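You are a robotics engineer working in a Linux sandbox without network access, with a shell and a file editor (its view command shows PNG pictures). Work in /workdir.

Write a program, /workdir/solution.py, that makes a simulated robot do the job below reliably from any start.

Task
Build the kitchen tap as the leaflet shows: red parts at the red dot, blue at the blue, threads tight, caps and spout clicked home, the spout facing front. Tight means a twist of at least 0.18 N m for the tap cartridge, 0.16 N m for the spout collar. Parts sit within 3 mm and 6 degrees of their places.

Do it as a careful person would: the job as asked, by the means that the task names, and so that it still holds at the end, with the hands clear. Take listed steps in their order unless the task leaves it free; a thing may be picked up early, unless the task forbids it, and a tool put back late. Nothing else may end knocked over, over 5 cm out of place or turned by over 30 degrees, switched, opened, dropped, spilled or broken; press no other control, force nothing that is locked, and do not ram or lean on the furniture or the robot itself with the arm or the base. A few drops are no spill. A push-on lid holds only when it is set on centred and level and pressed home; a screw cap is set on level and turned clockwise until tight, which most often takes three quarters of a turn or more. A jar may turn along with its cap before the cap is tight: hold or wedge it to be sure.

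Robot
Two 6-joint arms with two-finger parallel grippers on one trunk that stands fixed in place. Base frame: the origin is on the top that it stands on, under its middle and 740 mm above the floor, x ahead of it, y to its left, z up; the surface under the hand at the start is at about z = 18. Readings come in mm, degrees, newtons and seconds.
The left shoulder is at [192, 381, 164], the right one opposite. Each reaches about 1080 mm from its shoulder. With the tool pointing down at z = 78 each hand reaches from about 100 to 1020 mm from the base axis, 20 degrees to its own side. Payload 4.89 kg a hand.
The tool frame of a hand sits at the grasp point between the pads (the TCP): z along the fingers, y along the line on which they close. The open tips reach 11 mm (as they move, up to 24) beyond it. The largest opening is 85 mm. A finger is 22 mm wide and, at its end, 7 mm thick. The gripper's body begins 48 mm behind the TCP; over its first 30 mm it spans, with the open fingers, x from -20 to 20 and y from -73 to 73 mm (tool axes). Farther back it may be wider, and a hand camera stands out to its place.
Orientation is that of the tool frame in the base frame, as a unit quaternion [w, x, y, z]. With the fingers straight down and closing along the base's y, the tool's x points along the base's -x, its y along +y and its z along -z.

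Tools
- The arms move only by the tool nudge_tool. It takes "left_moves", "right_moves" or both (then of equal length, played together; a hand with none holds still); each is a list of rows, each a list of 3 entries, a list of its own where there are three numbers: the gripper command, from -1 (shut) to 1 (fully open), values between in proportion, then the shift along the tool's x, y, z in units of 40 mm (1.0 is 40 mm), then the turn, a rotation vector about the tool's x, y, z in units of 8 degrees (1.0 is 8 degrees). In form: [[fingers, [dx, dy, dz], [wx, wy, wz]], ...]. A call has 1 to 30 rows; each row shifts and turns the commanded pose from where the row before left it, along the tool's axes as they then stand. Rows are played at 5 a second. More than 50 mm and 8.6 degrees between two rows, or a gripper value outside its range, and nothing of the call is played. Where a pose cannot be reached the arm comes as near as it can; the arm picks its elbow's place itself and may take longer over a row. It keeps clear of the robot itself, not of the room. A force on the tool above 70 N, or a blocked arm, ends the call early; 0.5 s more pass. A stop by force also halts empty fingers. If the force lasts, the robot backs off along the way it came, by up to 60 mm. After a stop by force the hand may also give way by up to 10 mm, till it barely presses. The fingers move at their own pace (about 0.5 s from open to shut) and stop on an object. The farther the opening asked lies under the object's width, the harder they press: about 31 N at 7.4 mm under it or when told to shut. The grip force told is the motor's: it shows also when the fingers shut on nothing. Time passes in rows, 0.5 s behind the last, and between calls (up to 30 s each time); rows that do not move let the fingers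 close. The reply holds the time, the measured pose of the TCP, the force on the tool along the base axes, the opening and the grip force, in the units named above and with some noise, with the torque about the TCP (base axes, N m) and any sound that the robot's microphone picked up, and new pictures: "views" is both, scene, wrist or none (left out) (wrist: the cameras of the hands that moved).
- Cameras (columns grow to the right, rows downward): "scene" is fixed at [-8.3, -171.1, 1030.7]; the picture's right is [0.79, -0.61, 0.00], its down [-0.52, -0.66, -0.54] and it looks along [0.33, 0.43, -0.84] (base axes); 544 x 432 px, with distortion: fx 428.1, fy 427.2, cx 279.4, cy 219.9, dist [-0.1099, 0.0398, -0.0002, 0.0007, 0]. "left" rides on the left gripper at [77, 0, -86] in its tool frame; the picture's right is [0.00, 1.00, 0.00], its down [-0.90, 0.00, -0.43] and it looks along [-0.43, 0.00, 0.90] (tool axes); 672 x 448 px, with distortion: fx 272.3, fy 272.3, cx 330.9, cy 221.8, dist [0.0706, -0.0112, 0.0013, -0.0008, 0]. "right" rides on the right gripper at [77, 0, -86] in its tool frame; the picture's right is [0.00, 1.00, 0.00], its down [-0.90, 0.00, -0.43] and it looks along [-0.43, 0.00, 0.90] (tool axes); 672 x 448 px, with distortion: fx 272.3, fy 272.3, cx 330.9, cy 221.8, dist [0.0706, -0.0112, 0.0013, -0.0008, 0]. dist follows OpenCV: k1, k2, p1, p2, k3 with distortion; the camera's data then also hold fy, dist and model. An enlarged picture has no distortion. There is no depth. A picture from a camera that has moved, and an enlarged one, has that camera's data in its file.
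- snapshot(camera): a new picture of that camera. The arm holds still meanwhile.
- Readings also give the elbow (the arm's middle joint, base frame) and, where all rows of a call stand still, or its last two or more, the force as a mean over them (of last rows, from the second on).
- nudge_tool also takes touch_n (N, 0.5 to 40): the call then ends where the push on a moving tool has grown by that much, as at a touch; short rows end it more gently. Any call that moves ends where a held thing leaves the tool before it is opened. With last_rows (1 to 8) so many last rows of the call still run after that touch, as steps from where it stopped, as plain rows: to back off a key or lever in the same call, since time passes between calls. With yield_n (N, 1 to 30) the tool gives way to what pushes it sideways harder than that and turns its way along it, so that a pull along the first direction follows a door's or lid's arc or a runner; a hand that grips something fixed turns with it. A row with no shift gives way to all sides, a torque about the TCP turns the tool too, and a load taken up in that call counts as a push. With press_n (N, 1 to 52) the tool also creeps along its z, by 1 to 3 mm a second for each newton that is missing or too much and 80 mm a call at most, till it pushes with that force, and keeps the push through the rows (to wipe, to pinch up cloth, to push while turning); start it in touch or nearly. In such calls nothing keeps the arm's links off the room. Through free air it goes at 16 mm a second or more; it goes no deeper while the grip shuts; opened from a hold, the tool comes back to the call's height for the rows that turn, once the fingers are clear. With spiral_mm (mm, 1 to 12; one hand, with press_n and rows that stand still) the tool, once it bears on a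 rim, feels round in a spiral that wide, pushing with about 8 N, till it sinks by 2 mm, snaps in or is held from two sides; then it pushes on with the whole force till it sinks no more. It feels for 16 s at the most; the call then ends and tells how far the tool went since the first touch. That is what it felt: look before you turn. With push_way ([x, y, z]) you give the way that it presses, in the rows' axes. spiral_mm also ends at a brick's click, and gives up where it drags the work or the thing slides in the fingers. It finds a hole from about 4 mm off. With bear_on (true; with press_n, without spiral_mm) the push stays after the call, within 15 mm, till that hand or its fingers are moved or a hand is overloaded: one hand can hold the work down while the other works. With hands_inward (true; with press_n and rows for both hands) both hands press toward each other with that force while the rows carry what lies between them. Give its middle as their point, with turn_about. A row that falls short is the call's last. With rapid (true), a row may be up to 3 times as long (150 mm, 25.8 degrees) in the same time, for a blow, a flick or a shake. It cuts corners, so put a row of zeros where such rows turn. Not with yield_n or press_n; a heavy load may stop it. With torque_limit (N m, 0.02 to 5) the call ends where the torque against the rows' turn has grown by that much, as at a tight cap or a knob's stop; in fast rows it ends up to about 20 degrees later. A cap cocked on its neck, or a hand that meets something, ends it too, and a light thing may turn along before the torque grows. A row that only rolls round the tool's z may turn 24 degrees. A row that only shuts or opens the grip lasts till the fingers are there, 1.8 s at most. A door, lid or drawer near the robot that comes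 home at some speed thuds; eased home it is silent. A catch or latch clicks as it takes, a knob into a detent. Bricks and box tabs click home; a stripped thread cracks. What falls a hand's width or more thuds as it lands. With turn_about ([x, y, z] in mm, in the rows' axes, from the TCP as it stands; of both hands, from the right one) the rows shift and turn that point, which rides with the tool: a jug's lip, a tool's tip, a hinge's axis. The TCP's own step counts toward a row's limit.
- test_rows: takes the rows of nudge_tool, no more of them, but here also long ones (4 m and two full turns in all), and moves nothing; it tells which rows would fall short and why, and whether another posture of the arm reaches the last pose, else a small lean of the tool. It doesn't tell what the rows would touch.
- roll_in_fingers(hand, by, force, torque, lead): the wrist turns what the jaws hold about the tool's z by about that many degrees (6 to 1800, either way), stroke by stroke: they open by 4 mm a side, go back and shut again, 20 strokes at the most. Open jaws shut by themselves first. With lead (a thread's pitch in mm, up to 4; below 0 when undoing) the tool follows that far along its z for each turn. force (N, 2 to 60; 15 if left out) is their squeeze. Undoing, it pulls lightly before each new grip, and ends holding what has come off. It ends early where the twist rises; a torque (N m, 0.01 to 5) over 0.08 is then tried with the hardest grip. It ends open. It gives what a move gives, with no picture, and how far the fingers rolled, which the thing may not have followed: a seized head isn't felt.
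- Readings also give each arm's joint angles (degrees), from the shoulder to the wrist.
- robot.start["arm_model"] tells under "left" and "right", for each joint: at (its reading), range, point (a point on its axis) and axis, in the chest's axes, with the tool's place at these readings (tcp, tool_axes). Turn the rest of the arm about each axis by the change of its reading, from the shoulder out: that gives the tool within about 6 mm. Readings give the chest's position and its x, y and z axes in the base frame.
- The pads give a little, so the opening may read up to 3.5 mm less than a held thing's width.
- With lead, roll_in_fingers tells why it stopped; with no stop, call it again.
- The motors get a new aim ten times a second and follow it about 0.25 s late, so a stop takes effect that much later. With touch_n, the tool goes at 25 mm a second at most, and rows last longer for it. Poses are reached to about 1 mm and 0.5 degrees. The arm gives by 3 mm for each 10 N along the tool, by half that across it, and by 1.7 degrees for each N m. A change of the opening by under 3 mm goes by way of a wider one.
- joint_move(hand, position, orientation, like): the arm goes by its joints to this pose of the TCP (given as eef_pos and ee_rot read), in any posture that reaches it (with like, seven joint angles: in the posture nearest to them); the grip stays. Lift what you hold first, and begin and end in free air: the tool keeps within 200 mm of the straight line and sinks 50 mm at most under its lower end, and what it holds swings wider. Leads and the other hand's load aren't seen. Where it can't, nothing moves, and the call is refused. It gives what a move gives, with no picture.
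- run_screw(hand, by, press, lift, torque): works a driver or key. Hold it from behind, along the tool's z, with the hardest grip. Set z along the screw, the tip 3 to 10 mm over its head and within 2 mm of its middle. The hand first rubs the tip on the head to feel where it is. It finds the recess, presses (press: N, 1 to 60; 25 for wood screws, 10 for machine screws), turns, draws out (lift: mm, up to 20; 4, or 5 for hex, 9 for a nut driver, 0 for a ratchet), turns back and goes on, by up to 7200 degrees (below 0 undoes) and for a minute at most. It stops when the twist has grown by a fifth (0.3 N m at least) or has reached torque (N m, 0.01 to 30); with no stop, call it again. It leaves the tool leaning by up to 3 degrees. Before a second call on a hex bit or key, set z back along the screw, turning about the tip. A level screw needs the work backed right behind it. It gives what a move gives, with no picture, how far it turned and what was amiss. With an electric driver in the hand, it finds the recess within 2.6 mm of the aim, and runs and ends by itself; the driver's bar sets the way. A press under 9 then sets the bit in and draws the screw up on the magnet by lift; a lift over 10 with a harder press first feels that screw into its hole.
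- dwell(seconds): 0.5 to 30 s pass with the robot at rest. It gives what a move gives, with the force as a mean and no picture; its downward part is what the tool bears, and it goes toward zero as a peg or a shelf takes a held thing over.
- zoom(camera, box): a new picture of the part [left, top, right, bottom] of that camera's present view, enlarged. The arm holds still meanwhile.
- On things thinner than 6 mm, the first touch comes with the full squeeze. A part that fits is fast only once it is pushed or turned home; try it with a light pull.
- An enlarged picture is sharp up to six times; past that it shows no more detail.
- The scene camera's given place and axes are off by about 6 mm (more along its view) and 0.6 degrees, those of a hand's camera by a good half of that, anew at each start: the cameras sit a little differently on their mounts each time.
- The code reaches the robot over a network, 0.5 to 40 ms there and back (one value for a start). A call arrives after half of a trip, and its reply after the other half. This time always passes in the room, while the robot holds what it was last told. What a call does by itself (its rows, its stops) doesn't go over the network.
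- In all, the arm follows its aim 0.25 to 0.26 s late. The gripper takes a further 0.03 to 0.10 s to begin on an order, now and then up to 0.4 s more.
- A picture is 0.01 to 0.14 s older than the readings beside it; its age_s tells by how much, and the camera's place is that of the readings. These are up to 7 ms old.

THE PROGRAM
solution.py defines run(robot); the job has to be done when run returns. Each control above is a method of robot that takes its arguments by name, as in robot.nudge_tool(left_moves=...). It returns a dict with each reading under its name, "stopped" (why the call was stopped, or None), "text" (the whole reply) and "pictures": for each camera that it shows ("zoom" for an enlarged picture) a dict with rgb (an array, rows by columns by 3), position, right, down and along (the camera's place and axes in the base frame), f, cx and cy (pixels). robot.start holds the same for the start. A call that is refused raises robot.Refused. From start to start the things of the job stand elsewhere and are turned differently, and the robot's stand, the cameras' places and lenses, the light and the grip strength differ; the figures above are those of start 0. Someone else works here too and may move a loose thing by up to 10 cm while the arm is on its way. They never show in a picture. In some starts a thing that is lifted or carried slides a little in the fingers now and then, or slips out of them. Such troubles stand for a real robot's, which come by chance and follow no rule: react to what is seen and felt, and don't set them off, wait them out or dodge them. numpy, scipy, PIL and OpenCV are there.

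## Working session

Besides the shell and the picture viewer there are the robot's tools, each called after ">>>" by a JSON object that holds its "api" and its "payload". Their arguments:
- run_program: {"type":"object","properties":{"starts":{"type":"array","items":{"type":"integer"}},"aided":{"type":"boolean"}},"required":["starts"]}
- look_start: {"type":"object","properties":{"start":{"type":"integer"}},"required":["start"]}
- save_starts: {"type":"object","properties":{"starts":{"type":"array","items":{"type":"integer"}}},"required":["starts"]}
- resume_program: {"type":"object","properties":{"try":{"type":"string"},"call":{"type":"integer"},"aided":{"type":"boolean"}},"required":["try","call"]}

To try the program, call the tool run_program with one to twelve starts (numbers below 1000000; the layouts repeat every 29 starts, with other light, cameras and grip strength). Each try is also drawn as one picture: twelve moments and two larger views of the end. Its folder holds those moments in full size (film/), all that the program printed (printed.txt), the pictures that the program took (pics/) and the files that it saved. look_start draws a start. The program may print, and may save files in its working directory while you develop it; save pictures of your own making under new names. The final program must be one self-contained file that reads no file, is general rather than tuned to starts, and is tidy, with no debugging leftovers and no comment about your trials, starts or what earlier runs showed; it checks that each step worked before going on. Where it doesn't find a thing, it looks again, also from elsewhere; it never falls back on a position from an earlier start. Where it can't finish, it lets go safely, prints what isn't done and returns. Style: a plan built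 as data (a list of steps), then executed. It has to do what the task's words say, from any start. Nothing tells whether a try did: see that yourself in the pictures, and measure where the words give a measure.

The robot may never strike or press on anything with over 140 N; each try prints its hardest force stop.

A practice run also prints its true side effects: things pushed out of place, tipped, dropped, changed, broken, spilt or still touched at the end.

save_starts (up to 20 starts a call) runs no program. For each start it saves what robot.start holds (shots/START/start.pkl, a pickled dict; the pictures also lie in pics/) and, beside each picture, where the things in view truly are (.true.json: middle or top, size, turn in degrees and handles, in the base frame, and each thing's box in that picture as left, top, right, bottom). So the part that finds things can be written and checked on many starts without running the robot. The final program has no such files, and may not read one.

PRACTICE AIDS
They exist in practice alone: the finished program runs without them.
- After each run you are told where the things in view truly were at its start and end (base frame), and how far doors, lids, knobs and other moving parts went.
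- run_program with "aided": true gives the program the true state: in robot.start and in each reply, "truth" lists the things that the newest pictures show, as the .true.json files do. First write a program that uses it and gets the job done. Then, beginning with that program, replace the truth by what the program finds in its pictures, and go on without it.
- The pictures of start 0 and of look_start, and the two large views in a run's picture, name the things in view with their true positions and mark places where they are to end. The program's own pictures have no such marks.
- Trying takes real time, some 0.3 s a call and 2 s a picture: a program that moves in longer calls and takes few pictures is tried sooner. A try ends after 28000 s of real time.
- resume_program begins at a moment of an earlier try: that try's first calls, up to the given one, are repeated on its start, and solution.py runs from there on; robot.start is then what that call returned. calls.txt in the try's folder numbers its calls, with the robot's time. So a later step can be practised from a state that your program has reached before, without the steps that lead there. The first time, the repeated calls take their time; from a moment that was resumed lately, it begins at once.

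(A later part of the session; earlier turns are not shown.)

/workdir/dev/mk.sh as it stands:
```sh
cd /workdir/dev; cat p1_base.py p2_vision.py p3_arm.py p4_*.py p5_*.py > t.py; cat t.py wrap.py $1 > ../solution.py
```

```bash
cd /workdir; ls runs | tail -14; ls runs/034*200*; grep -n -i -E 'leant' runs/034*200*/*.txt | cut -c1-260 | head; head -5 runs/034*200*/calls.txt | cut -c1-300; cat dev/wrap.py; cat dev/fin.py
```

```text
033_start178
033_start179
034_start180
034_start181
034_start182
034_start184
034_start185
034_start187
034_start190
034_start192
034_start194
034_start195
034_start197
034_start200
calls.txt
film
film.png
fits.pkl
log.txt
pics
printed.txt
solution.py
trace.txt
views.pkl
runs/034_start200/trace.txt:509:509 1178.1 nudge_tool {'left_moves': 13, 'press_n': 6} [327.5,155.2,142.6] [0.3,-0.2,-0.5] [-0.01,0.02,-0.04] 22.6 21.6 [53.3,44.3,0.0,149.9,268.1,141.7,13.0] ['the left forearm leant on something, up to 80 N', 'hardest press of
runs/034_start200/trace.txt:510:510 1179.1 nudge_tool {'left_moves': 6, 'press_n': 6} [327.2,155.4,143.2] [-0.6,-0.1,-0.5] [-0.03,-0.02,0.02] 22.6 21.7 [53.3,44.3,0.0,149.9,268.3,141.8,13.0] ['the left forearm leant on something, up to 71 N', 'hardest press of
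runs/034_start200/trace.txt:511:511 1180.2 nudge_tool {'left_moves': 6, 'press_n': 6, 'spiral_mm': 3} [327.1,155.6,143.9] [0.2,0.2,-1.0] [-0.03,-0.03,-0.01] 22.6 21.5 [53.3,44.3,0.0,149.9,268.6,141.7,13.0] ['the left forearm leant on something, up to 72 N', 'h
runs/034_start200/trace.txt:512:512 1181.2 nudge_tool {'left_moves': 7, 'press_n': 6} [326.7,155.7,145.0] [-0.1,-0.9,-0.5] [0.01,0.02,-0.01] 22.6 21.1 [53.3,44.3,0.0,149.9,268.9,141.8,13.0] ['the left forearm leant on something, up to 77 N', 'hardest press of 
runs/034_start200/trace.txt:513:513 1182.8 dwell {'seconds': 1} [326.7,155.7,145.0] [-0.1,0.5,-0.8] [0.02,-0.01,-0.02] 22.6 21.4 [53.3,44.3,0.0,149.9,268.9,141.8,13.0] ['the left forearm leant on something, up to 8 N', 'hardest press of base, trunk or arm so f
runs/034_start200/trace.txt:514:514 1186.7 nudge_tool {'left_moves': 15, 'touch_n': 20} [327.1,155.2,223.4] [0.1,-0.7,-0.4] [-0.01,0.02,-0.04] 22.6 21.1 [53.3,22.5,0.0,151.9,249.0,141.7,13.0] ['the left forearm leant on something, up to 7 N', 'hardest press of
1 0.1 s test_rows
2 6.7 s nudge_tool
3 8.8 s nudge_tool
4 8.9 s test_rows
5 14.4 s nudge_tool


# ---- development wrapper ----
import pickle as _pk, time as _tm, traceback as _tb
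_run = run
_S = {'clock': 0, 'n': 0, 'pics': 0}
def _f(w):
    if isinstance(w, np.ndarray): return str(np.round(w, 2).tolist()).replace(' ', '')
    if isinstance(w, (float, np.floating)): return '%.2f' % w
    return str(w)
def note(*words):
    with open('log.txt', 'a') as f: f.write('%d %.0f p%d ' % (_S['n'], _S['clock'], _S['pics'] - 1) + ' '.join(map(_f, words)) + '\n')
_ask, _look = Hand.ask, Hand.look
def _ask2(self, tool, **a):
    _S['n'] += 1
    try: r = _ask(self, tool, **a)
    except Trouble as e: note('REFUSED', tool, e); raise
    _S['clock'] = r.get('clock', _S['clock']); h = self.name
    extra = [l for l in r['text'].split('\n') if not l.startswith(('left', 'right', 'chest', 'clock', 'stops so far'))]
    with open('trace.txt', 'a') as f:
        f.write('%d %.1f %s %s ' % (_S['n'], _S['clock'], tool, {k: (len(v) if 'moves' in k else v) for k, v in a.items() if k not in ('like', 'orientation', 'hand', 'position', 'push_way', 'camera', 'box')}) + ' '.join(str(r.get(h + '_' + k, '')).replace(' ', '') for k in ('eef_pos', 'ft_force', 'wrist_torque', 'width', 'grip_force', 'joint angles')) + ' ' + (str(extra)[:400] if tool != 'zoom' else '') + '\n')
    if tool == 'test_rows' and 'short' in r['text']: note('short', r['text'][:200].replace('\n', ' '))
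    if 'heard' in r['text']: note([l for l in extra if 'heard' in l])
    if tool == 'zoom': _S['last'] = r
    return r
def _look2(self, points):
    v = _look(self, points); r = _S.pop('last'); p = dict(r['pictures']['zoom']); p['png'] = cv2.imencode('.png', p.pop('rgb'))[1]
    with open('views.pkl', 'ab') as f: _pk.dump(dict(picture=p, tool=v.tool, mount=self.mount, cast=self.cast, w=self.width, joints=self.joints, truth=r.get('truth'), n=_S['n']), f)
    _S['pics'] += 1
    return v
Hand.ask, Hand.look = _ask2, _look2
_fit = fit
def fit(views, shape, pose, spread, blockers, *a, **k):
    m = _fit(views, shape, pose, spread, blockers, *a, **k)
    name = [q.name for q in SEARCH_ORDER + [SPOUT] if q.shape is shape]
    if name and k.get('rounds') != 12:
        with open('fits.pkl', 'ab') as f: _pk.dump(dict(pic=_S['pics'] - 1, nviews=len(views), kind=name[0], prior=pose, spread=spread, score=m.score, pose=m.pose), f)
    return m
def run(robot):
    t0 = _tm.process_time()
    try: _run(robot)
    finally: print('clock', _S['clock'], 'calls', _S['n'], 'pics', _S['pics'], 'cpu', round(_tm.process_time() - t0))
"""builds the final file dev/final.py from t.py; 'python3 fin.py go' also installs it"""
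import re,ast,sys,shutil,collections
s=open('/workdir/dev/t.py').read()
s=s.replace('def note(*words):\n    pass\n\n\n','')
s=''.join(l for l in s.splitlines(True) if not l.strip().startswith('note('))
assert 'note(' not in s
open('/workdir/dev/final.py','w').write(s)
t=ast.parse(s); print('lines',s.count('\n'),'long',[i for i,l in enumerate(s.splitlines(),1) if len(l)>100])
words=collections.Counter(re.findall(r'[A-Za-z_]\w*',re.sub(r'"""(.|\n)*?"""|#.*','',s)))
names=set()
for n in ast.walk(t):
    if isinstance(n,(ast.FunctionDef,ast.ClassDef)): names.add(n.name)
    elif isinstance(n,ast.Name) and isinstance(n.ctx,ast.Store): names.add(n.id)
    elif isinstance(n,ast.Attribute) and isinstance(n.ctx,ast.Store): names.add(n.attr)
    elif isinstance(n,ast.alias): names.add(n.asname or n.name)
print('once',[n for n in names if words[n]<2])
for f in ast.walk(t):
    if isinstance(f,ast.FunctionDef):
        st={n.id for n in ast.walk(f) if isinstance(n,ast.Name) and isinstance(n.ctx,ast.Store)}|{a.arg for a in f.args.args}
        ld={n.id for n in ast.walk(f) if isinstance(n,ast.Name) and isinstance(n.ctx,ast.Load)}
        if st-ld-{'_','self'}: print('unused',f.name,st-ld-{'_','self'})
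ats={n.attr for n in ast.walk(t) if isinstance(n,ast.Attribute) and isinstance(n.ctx,ast.Store)}-{n.attr for n in ast.walk(t) if isinstance(n,ast.Attribute) and isinstance(n.ctx,ast.Load)}
print('attrs never read',ats)
if sys.argv[1:]==['go']: shutil.copy('/workdir/dev/final.py','/workdir/solution.py')
```

```bash
cd /workdir/dev; sed -n 1,440p final.py
```

```text
"""Build the kitchen tap from its loose parts, in the order of the leaflet.

Lengths are in mm, angles in degrees, and poses are 4 x 4 matrices. A part's frame lies in the
middle of its underside, with z up along its axis. Parts are found by matching the edges and
colours of their known shapes to the pictures of the hand cameras.
"""
import re
from collections import Counter, namedtuple
from contextlib import suppress
from dataclasses import dataclass
from functools import cache
from itertools import chain, islice, pairwise, product, tee

import cv2
import numpy as np
from scipy.optimize import least_squares
from scipy.spatial.transform import Rotation
from scipy.special import softmax


class Trouble(Exception):
    """An action did not work as planned."""


class OutOfSight(Trouble):
    """A thing cannot be seen where it was looked for."""


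# ---------------------------------------------------------------------------------------------
# Poses
# ---------------------------------------------------------------------------------------------

norm = np.linalg.norm
inverse = np.linalg.inv
UP = np.array([0.0, 0.0, 1.0])
DOWN = np.diag([-1.0, 1.0, -1.0, 1.0])


def pose_of(place=(0, 0, 0), axes=np.eye(3)):
    pose = np.eye(4)
    pose[:3, :3], pose[:3, 3] = axes[:3, :3], place
    return pose


def shift(x=0.0, y=0.0, z=0.0):
    return pose_of((x, y, z))


def turn(x=0.0, y=0.0, z=0.0):
    return pose_of(axes=cv2.Rodrigues(np.radians([x, y, z]))[0])


def origin(pose):
    return pose[:3, 3]


def carry(pose, points):
    return np.asarray(points, float) @ pose[:3, :3].T + origin(pose)


def unit(vectors):
    return vectors / (norm(vectors, axis=-1, keepdims=True) + 1e-12)


def angle_between(a, b):
    return np.degrees(np.arccos(np.clip(unit(a) @ unit(b), -1, 1)))


def heading(vector):
    return np.degrees(np.arctan2(vector[1], vector[0]))


def wrapped(angle, period=360):
    return (angle + period / 2) % period - period / 2


def tilt_of(pose):
    return angle_between(pose[:3, 2], UP)


def around(place, reach):
    """The corners of a space round the place."""
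    return place + reach * np.vstack([np.eye(3), -np.eye(3)])


def alike(pose, other, distance):
    """Whether two poses are turned much the same way and lie within this distance."""
    change = pose - other
    return abs(change[:3, :3]).max() < 0.1 and norm(origin(change)) < distance


def turn_vector(pose):
    return Rotation.from_matrix(pose[:3, :3]).as_rotvec(degrees=True)


# ---------------------------------------------------------------------------------------------
# Solids, for keeping clear of things
# ---------------------------------------------------------------------------------------------

Solid = namedtuple("Solid", "pose half round")


def box(xs, ys, zs):
    spans = np.array([xs, ys, zs], float)
    return Solid(pose_of(spans.mean(1)), np.ptp(spans, axis=1) / 2, False)


def along(start, end):
    """A pose at start whose z points to end."""
    z = unit(np.subtract(end, start, dtype=float))
    x = unit(np.cross([0, 1, 0] if abs(z[1]) < 0.9 else [1, 0, 0], z))
    return pose_of(start, np.column_stack([x, np.cross(z, x), z]))


def rod(start, end, radius):
    half = norm(np.subtract(end, start)) / 2
    return Solid(along(start, end) @ shift(z=half), np.array([radius, radius, half]), True)


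def post(radius, low, high, x=0.0, y=0.0):
    return Solid(shift(x, y, (low + high) / 2), np.array([radius, radius, (high - low) / 2]), True)


def placed(pose, solids):
    return [solid._replace(pose=pose @ solid.pose) for solid in solids]


def swollen(solids, margin):
    return [solid._replace(half=solid.half + margin) for solid in solids]


class Obstacles:
    """Signed distances to a set of solids."""

    def __init__(self, solids):
        self.to_local = inverse([solid.pose for solid in solids])[:, :3]
        self.half = np.array([solid.half for solid in solids])[..., None]
        self.round = np.array([solid.round for solid in solids])

    def distances(self, points, which=slice(None)):
        """The distance of each point from each solid, one row for a solid."""
        local = np.abs(self.to_local[which] @ np.vstack([points.T, np.ones(len(points))]))
        is_round = self.round[which]
        local[is_round, 0] = np.hypot(local[is_round, 0], local[is_round, 1])
        local[is_round, 1] = 0
        local -= self.half[which]
        return norm(np.maximum(local, 0), axis=1) + np.minimum(local.max(1), 0)

    def gap(self, balls, enough=30.0):
        """The least distance of these balls (x, y, z, radius) from the solids, up to enough."""
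        middle = balls[:, :3].mean(0, keepdims=True)
        reach = (norm(balls[:, :3] - middle, axis=1) + balls[:, 3]).max() + enough
        near = self.distances(middle)[:, 0] < reach
        if not near.any():
            return enough
        return min(enough, (self.distances(balls[:, :3], near) - balls[:, 3]).min())

    def hide(self, points, eye):
        """Which of these points have a solid between them and the eye."""
        middle = points.mean(0)
        depths = np.geomspace(1, norm(eye - middle), 60)
        line = middle + np.outer(depths, unit(eye - middle))
        near = self.distances(line) < norm(points - middle, axis=1).max()
        rays = points[:, None] + unit(eye - points)[:, None] * depths[near.any(0), None]
        inside = (self.distances(rays.reshape(-1, 3), near.any(1)) < -0.8).any(0)
        return inside.reshape(rays.shape[:2]).any(1)


def as_balls(points, radius=0.0):
    return np.column_stack([points, np.full(len(points), radius)])


def carry_balls(pose, balls):
    return np.column_stack([carry(pose, balls[:, :3]), balls[:, 3]])


# ---------------------------------------------------------------------------------------------
# Shapes, for recognising things
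# ---------------------------------------------------------------------------------------------

TINTS = {  # the logarithms of red over green and of blue over green
    "red": (0.85, -0.2), "blue": (-0.35, 0.45), "green": (-0.3, -0.37), "brass": (0.24, -0.66),
    "chrome": (0.06, -0.09), "board": (0.16, -0.21), "block": (0.31, -0.41), "mat": (-0.2, -0.17)}
COLOURS = list(TINTS)


def half_planes(radius, spacing):
    """Matrices that take (radius, height) to points spread round the z axis."""
    angles = np.linspace(0, 2 * np.pi, max(12, int(2 * np.pi * radius / spacing)), endpoint=False)
    return np.array([[[np.cos(angle), np.sin(angle), 0], UP] for angle in angles])


def spaced(start, end, count):
    return start + np.outer((np.arange(count) + 0.5) / max(count, 1), end - start)


class Lathe:
    """A body of revolution. Its profile (radius, height) runs up the outside."""

    GRAIN = 0.125

    def __init__(self, profile, colour, pose=np.eye(4), creases=True, outline=True):
        self.profile = np.array(profile, float)
        self.colour, self.outline = COLOURS.index(colour), outline
        self.pose, self.to_local = pose, inverse(pose)
        runs = unit(np.diff(self.profile, axis=0))
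        self.normals = np.column_stack([runs[:, 1], -runs[:, 0]])
        self.sharp = ((runs[1:] * runs[:-1]).sum(1) < np.cos(np.radians(32))) & creases
        corners = self.profile
        if norm(corners[0] - corners[-1]) > 0:
            corners = np.vstack([corners, [0, corners[-1, 1]], [0, corners[0, 1]]])
        self.low = np.array([0, corners[:, 1].min() - 1])
        cells = np.round((corners - self.low) / self.GRAIN).astype(np.int32)
        section = cv2.fillPoly(np.zeros(cells.max(0)[::-1] + 8, np.uint8), [cells], 1)
        self.section = cv2.erode(section, np.ones((5, 5))) > 0

    def contains(self, points):
        local = carry(self.to_local, points)
        rows = ((local[..., 2] - self.low[1]) / self.GRAIN).astype(int)
        columns = (np.hypot(local[..., 0], local[..., 1]) / self.GRAIN).astype(int)
        height, width = self.section.shape
        return self.section[rows.clip(0, height - 1), columns.clip(0, width - 1)]

    @cache
    def rims(self, spacing):
        """Points round each corner of the profile, their tangents, both normals, and if sharp."""
        rims = []
        for k, corner in enumerate(self.profile[1:-1]):
            planes = half_planes(corner[0], spacing)
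            rims.append((corner @ planes, np.cross(UP, planes[:, 0]), self.normals[k] @ planes,
                         self.normals[k + 1] @ planes, np.full(len(planes), self.sharp[k])))
        return [np.concatenate(column) for column in zip(*rims)]

    @cache
    def skin(self, spacing):
        """Points spread over the outer surface, and their normals."""
        rings = [(np.zeros((0, 3)), np.zeros((0, 3)))]
        for start, end, normal in zip(self.profile, self.profile[1:], self.normals):
            if norm(end - start) > 0.6 * min(np.ptp(self.profile[:, 1]), 4.2) and normal[0] > -0.5:
                for point in spaced(start, end, np.ceil(norm(end - start) / spacing)):
                    planes = half_planes(point[0], spacing)
                    rings.append((point @ planes, normal @ planes))
        return [np.concatenate(column) for column in zip(*rings)]

    def edges(self, eye, spacing):
        """Points and tangents of the creases and the outline, as seen from eye."""
        eye = carry(self.to_local, eye)
        points, tangents = [np.zeros((0, 3))], [np.zeros((0, 3))]
        if len(self.sharp):
            rim, runs, *normals, sharp = self.rims(spacing)
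            below, above = ((normal * (eye - rim)).sum(1) > 0 for normal in normals)
            shown = np.where(sharp, below | above, below ^ above)
            points, tangents = [rim[shown]], [runs[shown]]
        for start, end, (out, up) in zip(self.profile, self.profile[1:], self.normals):
            lean, scale = out * start[0] - up * (eye[2] - start[1]), out * np.hypot(*eye[:2])
            if abs(lean) < abs(scale):
                steps = spaced(start, end, round(norm(end - start) / spacing))
                for side in (-1, 1):
                    angle = np.arctan2(eye[1], eye[0]) + side * np.arccos(lean / scale)
                    plane = np.array([[np.cos(angle), np.sin(angle), 0], UP])
                    points.append(steps @ plane)
                    tangents.append((0 * steps + [-up, out]) @ plane)
        return carry(self.pose, np.vstack(points)), np.vstack(tangents) @ self.pose[:3, :3].T

    def faces(self, eye, spacing):
        """Points of the surface that is turned towards eye."""
        points, normals = self.skin(spacing)
        facing = (normals * unit(carry(self.to_local, eye) - points)).sum(1)
        return carry(self.pose, points[facing > 0.45])


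class Shape:
    """A thing made of bodies of revolution, with simple solids that enclose it."""

    def __init__(self, lathes, solids, period=0):
        self.lathes, self.solids = lathes, solids
        self.colours = {lathe.colour for lathe in lathes if np.ptp(lathe.profile[:, 1]) > 2.5}
        self.period = period  # the least turn about z that leaves it unchanged; 0 if it is round
        rims = [carry(solid.pose, solid.half[1:] * [1, end] @ half_planes(solid.half[1], 6))
                for solid in solids for end in (-1, 1)]
        self.hull = np.vstack(rims)
        self.middle = (self.hull.min(0) + self.hull.max(0)) / 2
        self.radius = norm(self.hull - self.middle, axis=1).max()
        self.leeway = max(2.0, self.radius / 30)  # how far off the edges of a rough match may be
        self.spread = np.repeat([1.25 * self.leeway, min(10, 500 / self.radius)], 3)

    def set_down(self, pose, floor):
        return shift(z=floor - carry(pose, self.hull)[:, 2].min()) @ pose

    def centred(self, place, axes):
        """The pose with these axes that has the shape's middle at the place."""
        return pose_of(place, axes) @ shift(*-self.middle)

    def in_sight(self, points, eye):
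        depths = np.r_[0.7, 1.3, np.arange(2, 14, 1.0), np.linspace(14, 2 * self.radius, 24)]
        rays = points[:, None] + unit(eye - points)[:, None] * depths[:, None]
        return ~np.any([lathe.contains(rays).any(1) for lathe in self.lathes], axis=0)

    def edges(self, eye, spacing):
        found = [lathe.edges(eye, spacing) for lathe in self.lathes if lathe.outline]
        points, tangents = (np.vstack(column) for column in zip(*found))
        shown = self.in_sight(points, eye)
        return points[shown], tangents[shown]

    def faces(self, eye, spacing):
        found = [lathe.faces(eye, spacing) for lathe in self.lathes]
        colours = np.repeat([lathe.colour for lathe in self.lathes], [len(f) for f in found])
        points = np.vstack(found)
        shown = self.in_sight(points, eye)
        return points[shown], colours[shown]


def washer_shape():
    profile = [(15.4, 0), (15.9, 0.5), (15.9, 2.5), (15.4, 3), (11, 3), (10.2, 2.2), (10.2, 0.8),
               (11, 0), (15.4, 0)]
    return Shape([Lathe(profile, "green")], [post(16, 0, 3)])


def cartridge_shape(colour):
    lathes = [Lathe([(0, 0), (8, 0), (9.6, 1.6), (9.6, 12.3), (0, 12.3)], colour),
              Lathe([(9.7, 12.3), (9.7, 19.6)], "brass"),
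              Lathe([(9.7, 19.6), (14.8, 19.6), (14.8, 21.6), (12.4, 21.6)], "brass"),
              Lathe([(12.4, 21.6), (12.4, 32.6)], "brass", outline=False),
              Lathe([(0, 32.6), (11.3, 32.6), (11.3, 41.1), (9.8, 42.6), (3.9, 42.6)], colour),
              Lathe([(3.9, 42.6), (3.9, 74.1), (2.4, 75.6), (0, 75.6)], "brass")]
    return Shape(lathes, [post(10, 0, 20), post(15, 20, 22), post(13.5, 22, 33),
                          post(11.5, 33, 43), post(4, 43, 76)])


def shroud_shape():
    profile = [(16.5, 0), (19.5, 0), (19.5, 17), (18.7, 20.5), (17.1, 23.2), (13.7, 25.7),
               (10, 26.6), (5.4, 26.6), (4.5, 25.7), (4.5, 23), (16.5, 22.4), (16.5, 0)]
    return Shape([Lathe(profile, "chrome")], [post(19.5, 0, 21), post(17, 21, 26.4)])


def handle_shape():
    hub = [(4.6, 0), (10.5, 0), (10.5, 15.2), (9.8, 16), (4.7, 16), (4.6, 0)]
    spoke = [(4.5, 10.5), (4, 19), (6.1, 23), (6.1, 26), (3.5, 29), (0, 29)]
    ends = [(29, 0, 9), (0, 29, 9), (-29, 0, 9), (0, -29, 9)]
    spokes = [Lathe(spoke, "chrome", along((0, 0, 9), end), creases=False) for end in ends]
    solids = [solid for lathe in spokes
              for solid in placed(lathe.pose, [post(4.5, 10, 21), post(6, 21, 28.5)])]
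    return Shape([Lathe(hub, "chrome")] + spokes, [post(10.5, 0, 16)] + solids, period=90)


def cap_shape(colour):
    button = [(4.15, 8), (4.15, 1.7), (5.9, 0), (10.2, 0), (10.2, 11.9), (9.8, 12.6), (9.8, 14.6),
              (5.5, 16.3), (0, 16.8)]
    ring = [(10.2, 0.4), (10.6, 0.4), (10.6, 2.5), (10.2, 0.4)]
    return Shape([Lathe(button, colour), Lathe(ring, "chrome")],
                 [post(10.4, 0, 15), post(6, 15, 17)])


def collar_shape():
    profile = [(17, 0), (21.4, 0), (21.4, 17.2), (20.7, 18), (11.2, 18), (9.6, 16.5), (9.6, 14.5),
               (17, 14.5), (17, 0)]
    return Shape([Lathe(profile, "chrome")], [post(21.5, 0, 18)])


ARCH_HEIGHT, ARCH_RADIUS, PLUG_LENGTH = 126.0, 60.0, 34.0


def on_arch(angle):
    """The pose on the spout's centre line this far round its bend, with z along the tube."""
    return shift(ARCH_RADIUS, 0, ARCH_HEIGHT) @ turn(y=angle) @ shift(-ARCH_RADIUS)


def stem_shape():
    """The spout's straight part. Its frame lies under the bead above the plug."""
    lathes = [Lathe([(0, -PLUG_LENGTH), (9.2, -PLUG_LENGTH), (9.2, 0)], "brass"),
              Lathe([(0, 0), (13.7, 0), (13.7, 2), (11.1, 9), (0, 9)], "chrome"),
              Lathe([(10.2, 10), (10.2, ARCH_HEIGHT)], "chrome")]
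    tube = [post(11.5, low, low + 29) for low in np.arange(10, ARCH_HEIGHT, 29)]
    return Shape(lathes, [post(9.2, -PLUG_LENGTH, 0), post(14, 0, 10), *tube])


def spout_shape():
    """The whole spout, in the frame of its stem, with x towards the outlet."""
    stem, outlet = stem_shape(), 2 * ARCH_RADIUS
    line = [origin(on_arch(angle)) for angle in range(0, 181, 15)] + [np.array([outlet, 0, 119])]
    lathes = [Lathe([(10.2, 0), (10.2, norm(b - a))], "chrome", along(a, b))
              for a, b in pairwise(line)]
    lathes += [Lathe([(0, 102.7), (12.2, 102.7), (12.2, 119), (0, 119)], "chrome", shift(outlet))]
    solids = [rod(a, b, 11.5) for a, b in pairwise(line)] + [post(13, 100, 119, outlet)]
    return Shape(stem.lathes + lathes, stem.solids + solids, period=360)


# ---------------------------------------------------------------------------------------------
# The work station, in the tap's frame: on the bench under the middle port, x to the back
# ---------------------------------------------------------------------------------------------

BOARD_TOP = 26.0
BOARD_GRID = list(product(range(-100, 101, 20), range(-200, 201, 20), [BOARD_TOP]))
PORT_OFFSET, DOT_OFFSET, DOT_RADIUS, DOT_TOP = 85.0, 41.0, 11.0, 56.0
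PORT_TOP, THREAD_TOP = 101.6, 108.0
WASHER_PEGS, WASHER_PEG_TOP = [(-115, 195), (-115, -195)], 35.0
SMALL_PEGS = [(-115, 125), (-115, -45), (-115, -125), (110, 195)]
SPOUT_HOLDER, BESIDE_BOARD = np.array([109.0, -209.0, 38.0]), (140, 420, 0)


def dot_shape(colour):
    profile = [(DOT_RADIUS, -0.1), (DOT_RADIUS, 0), (0, 0)]
    return Shape([Lathe(profile, colour)], [post(DOT_RADIUS, -0.1, 0)])


def thread_shape():
    profile = [(15.6, -0.1), (15.6, 0), (10.9, 0), (9.55, -1.7), (9.55, -3), (15.6, -0.1)]
    return Shape([Lathe(profile, "brass")], [post(15.6, -3, 0)])


LANDMARKS = [(dot_shape("red"), (-DOT_OFFSET, PORT_OFFSET, DOT_TOP)),
             (dot_shape("blue"), (-DOT_OFFSET, -PORT_OFFSET, DOT_TOP)),
             (thread_shape(), (0, 0, THREAD_TOP))]

BENCH = [box((-2000, 2000), (-2000, 2000), (-100, 0))]
BOARD = [box((-150, 150), (-240, 240), (0, BOARD_TOP))]
WASHER_SEATS = [post(12.5, BOARD_TOP, WASHER_PEG_TOP, *peg) for peg in WASHER_PEGS]
PEGS = ([post(9.5, BOARD_TOP, 38, *peg) for peg in WASHER_PEGS]
        + [post(3.7, BOARD_TOP, 33, *peg) for peg in SMALL_PEGS])
HOLES = [post(10, BOARD_TOP, 46, -40, y) for y in (-195, 195)]  # where nothing can be set down
HOLDER = [post(20, BOARD_TOP, SPOUT_HOLDER[2], *SPOUT_HOLDER[:2])]
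BLOCK = [box((-55, 55), (-125, 125), (BOARD_TOP, DOT_TOP))]
DECK = [box((-27, 27), (-113, 113), (DOT_TOP, 77))]
SIDE_PORTS = [post(21, 77, PORT_TOP, 0, side * PORT_OFFSET) for side in (-1, 1)]
MIDDLE_PORT = [post(22, 77, 94), post(16.7, 94, THREAD_TOP)]
BOLTS = [post(6, DOT_TOP, 63, x, y) for x in (-43, 43) for y in (-111, 111)]
LEAFLET_PLAY, NUDGE = 50, 14  # how much nearer the leaflets may stand, and how far they may give
LEAFLETS = placed(shift(205) @ turn(y=24),
                  [box((0, 300), ys, (-50, 310)) for ys in ((-1000, -405), (-200, 300))])
RACK = [box((-150, 150), (-900, -300), (0, 18))]
ON_RACK = ([box((-150, 150), (-900, -460), (18, 60))]
           + [solid for x in (-115, -40, 35, 110)
              for solid in (post(21, 18, 103, x, -335), post(30, 18, 44, x, -415))])
SUPPORTS = BENCH + RACK + BOARD + WASHER_SEATS + BLOCK + DECK
UPRIGHTS = HOLDER + SIDE_PORTS + MIDDLE_PORT + BOLTS + LEAFLETS + ON_RACK
FIXTURES = SUPPORTS + UPRIGHTS + PEGS
FLOORS = np.array([solid.pose[2, 3] + solid.half[2] for solid in SUPPORTS])
USUAL_FLOORS = FLOORS[FLOORS < DOT_TOP]
```

```bash
cd /workdir/dev; sh mk.sh; tail -3 ../solution.py
```

```text
    t0 = _tm.process_time()
    try: _run(robot)
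    finally: print('clock', _S['clock'], 'calls', _S['n'], 'pics', _S['pics'], 'cpu', round(_tm.process_time() - t0))
```

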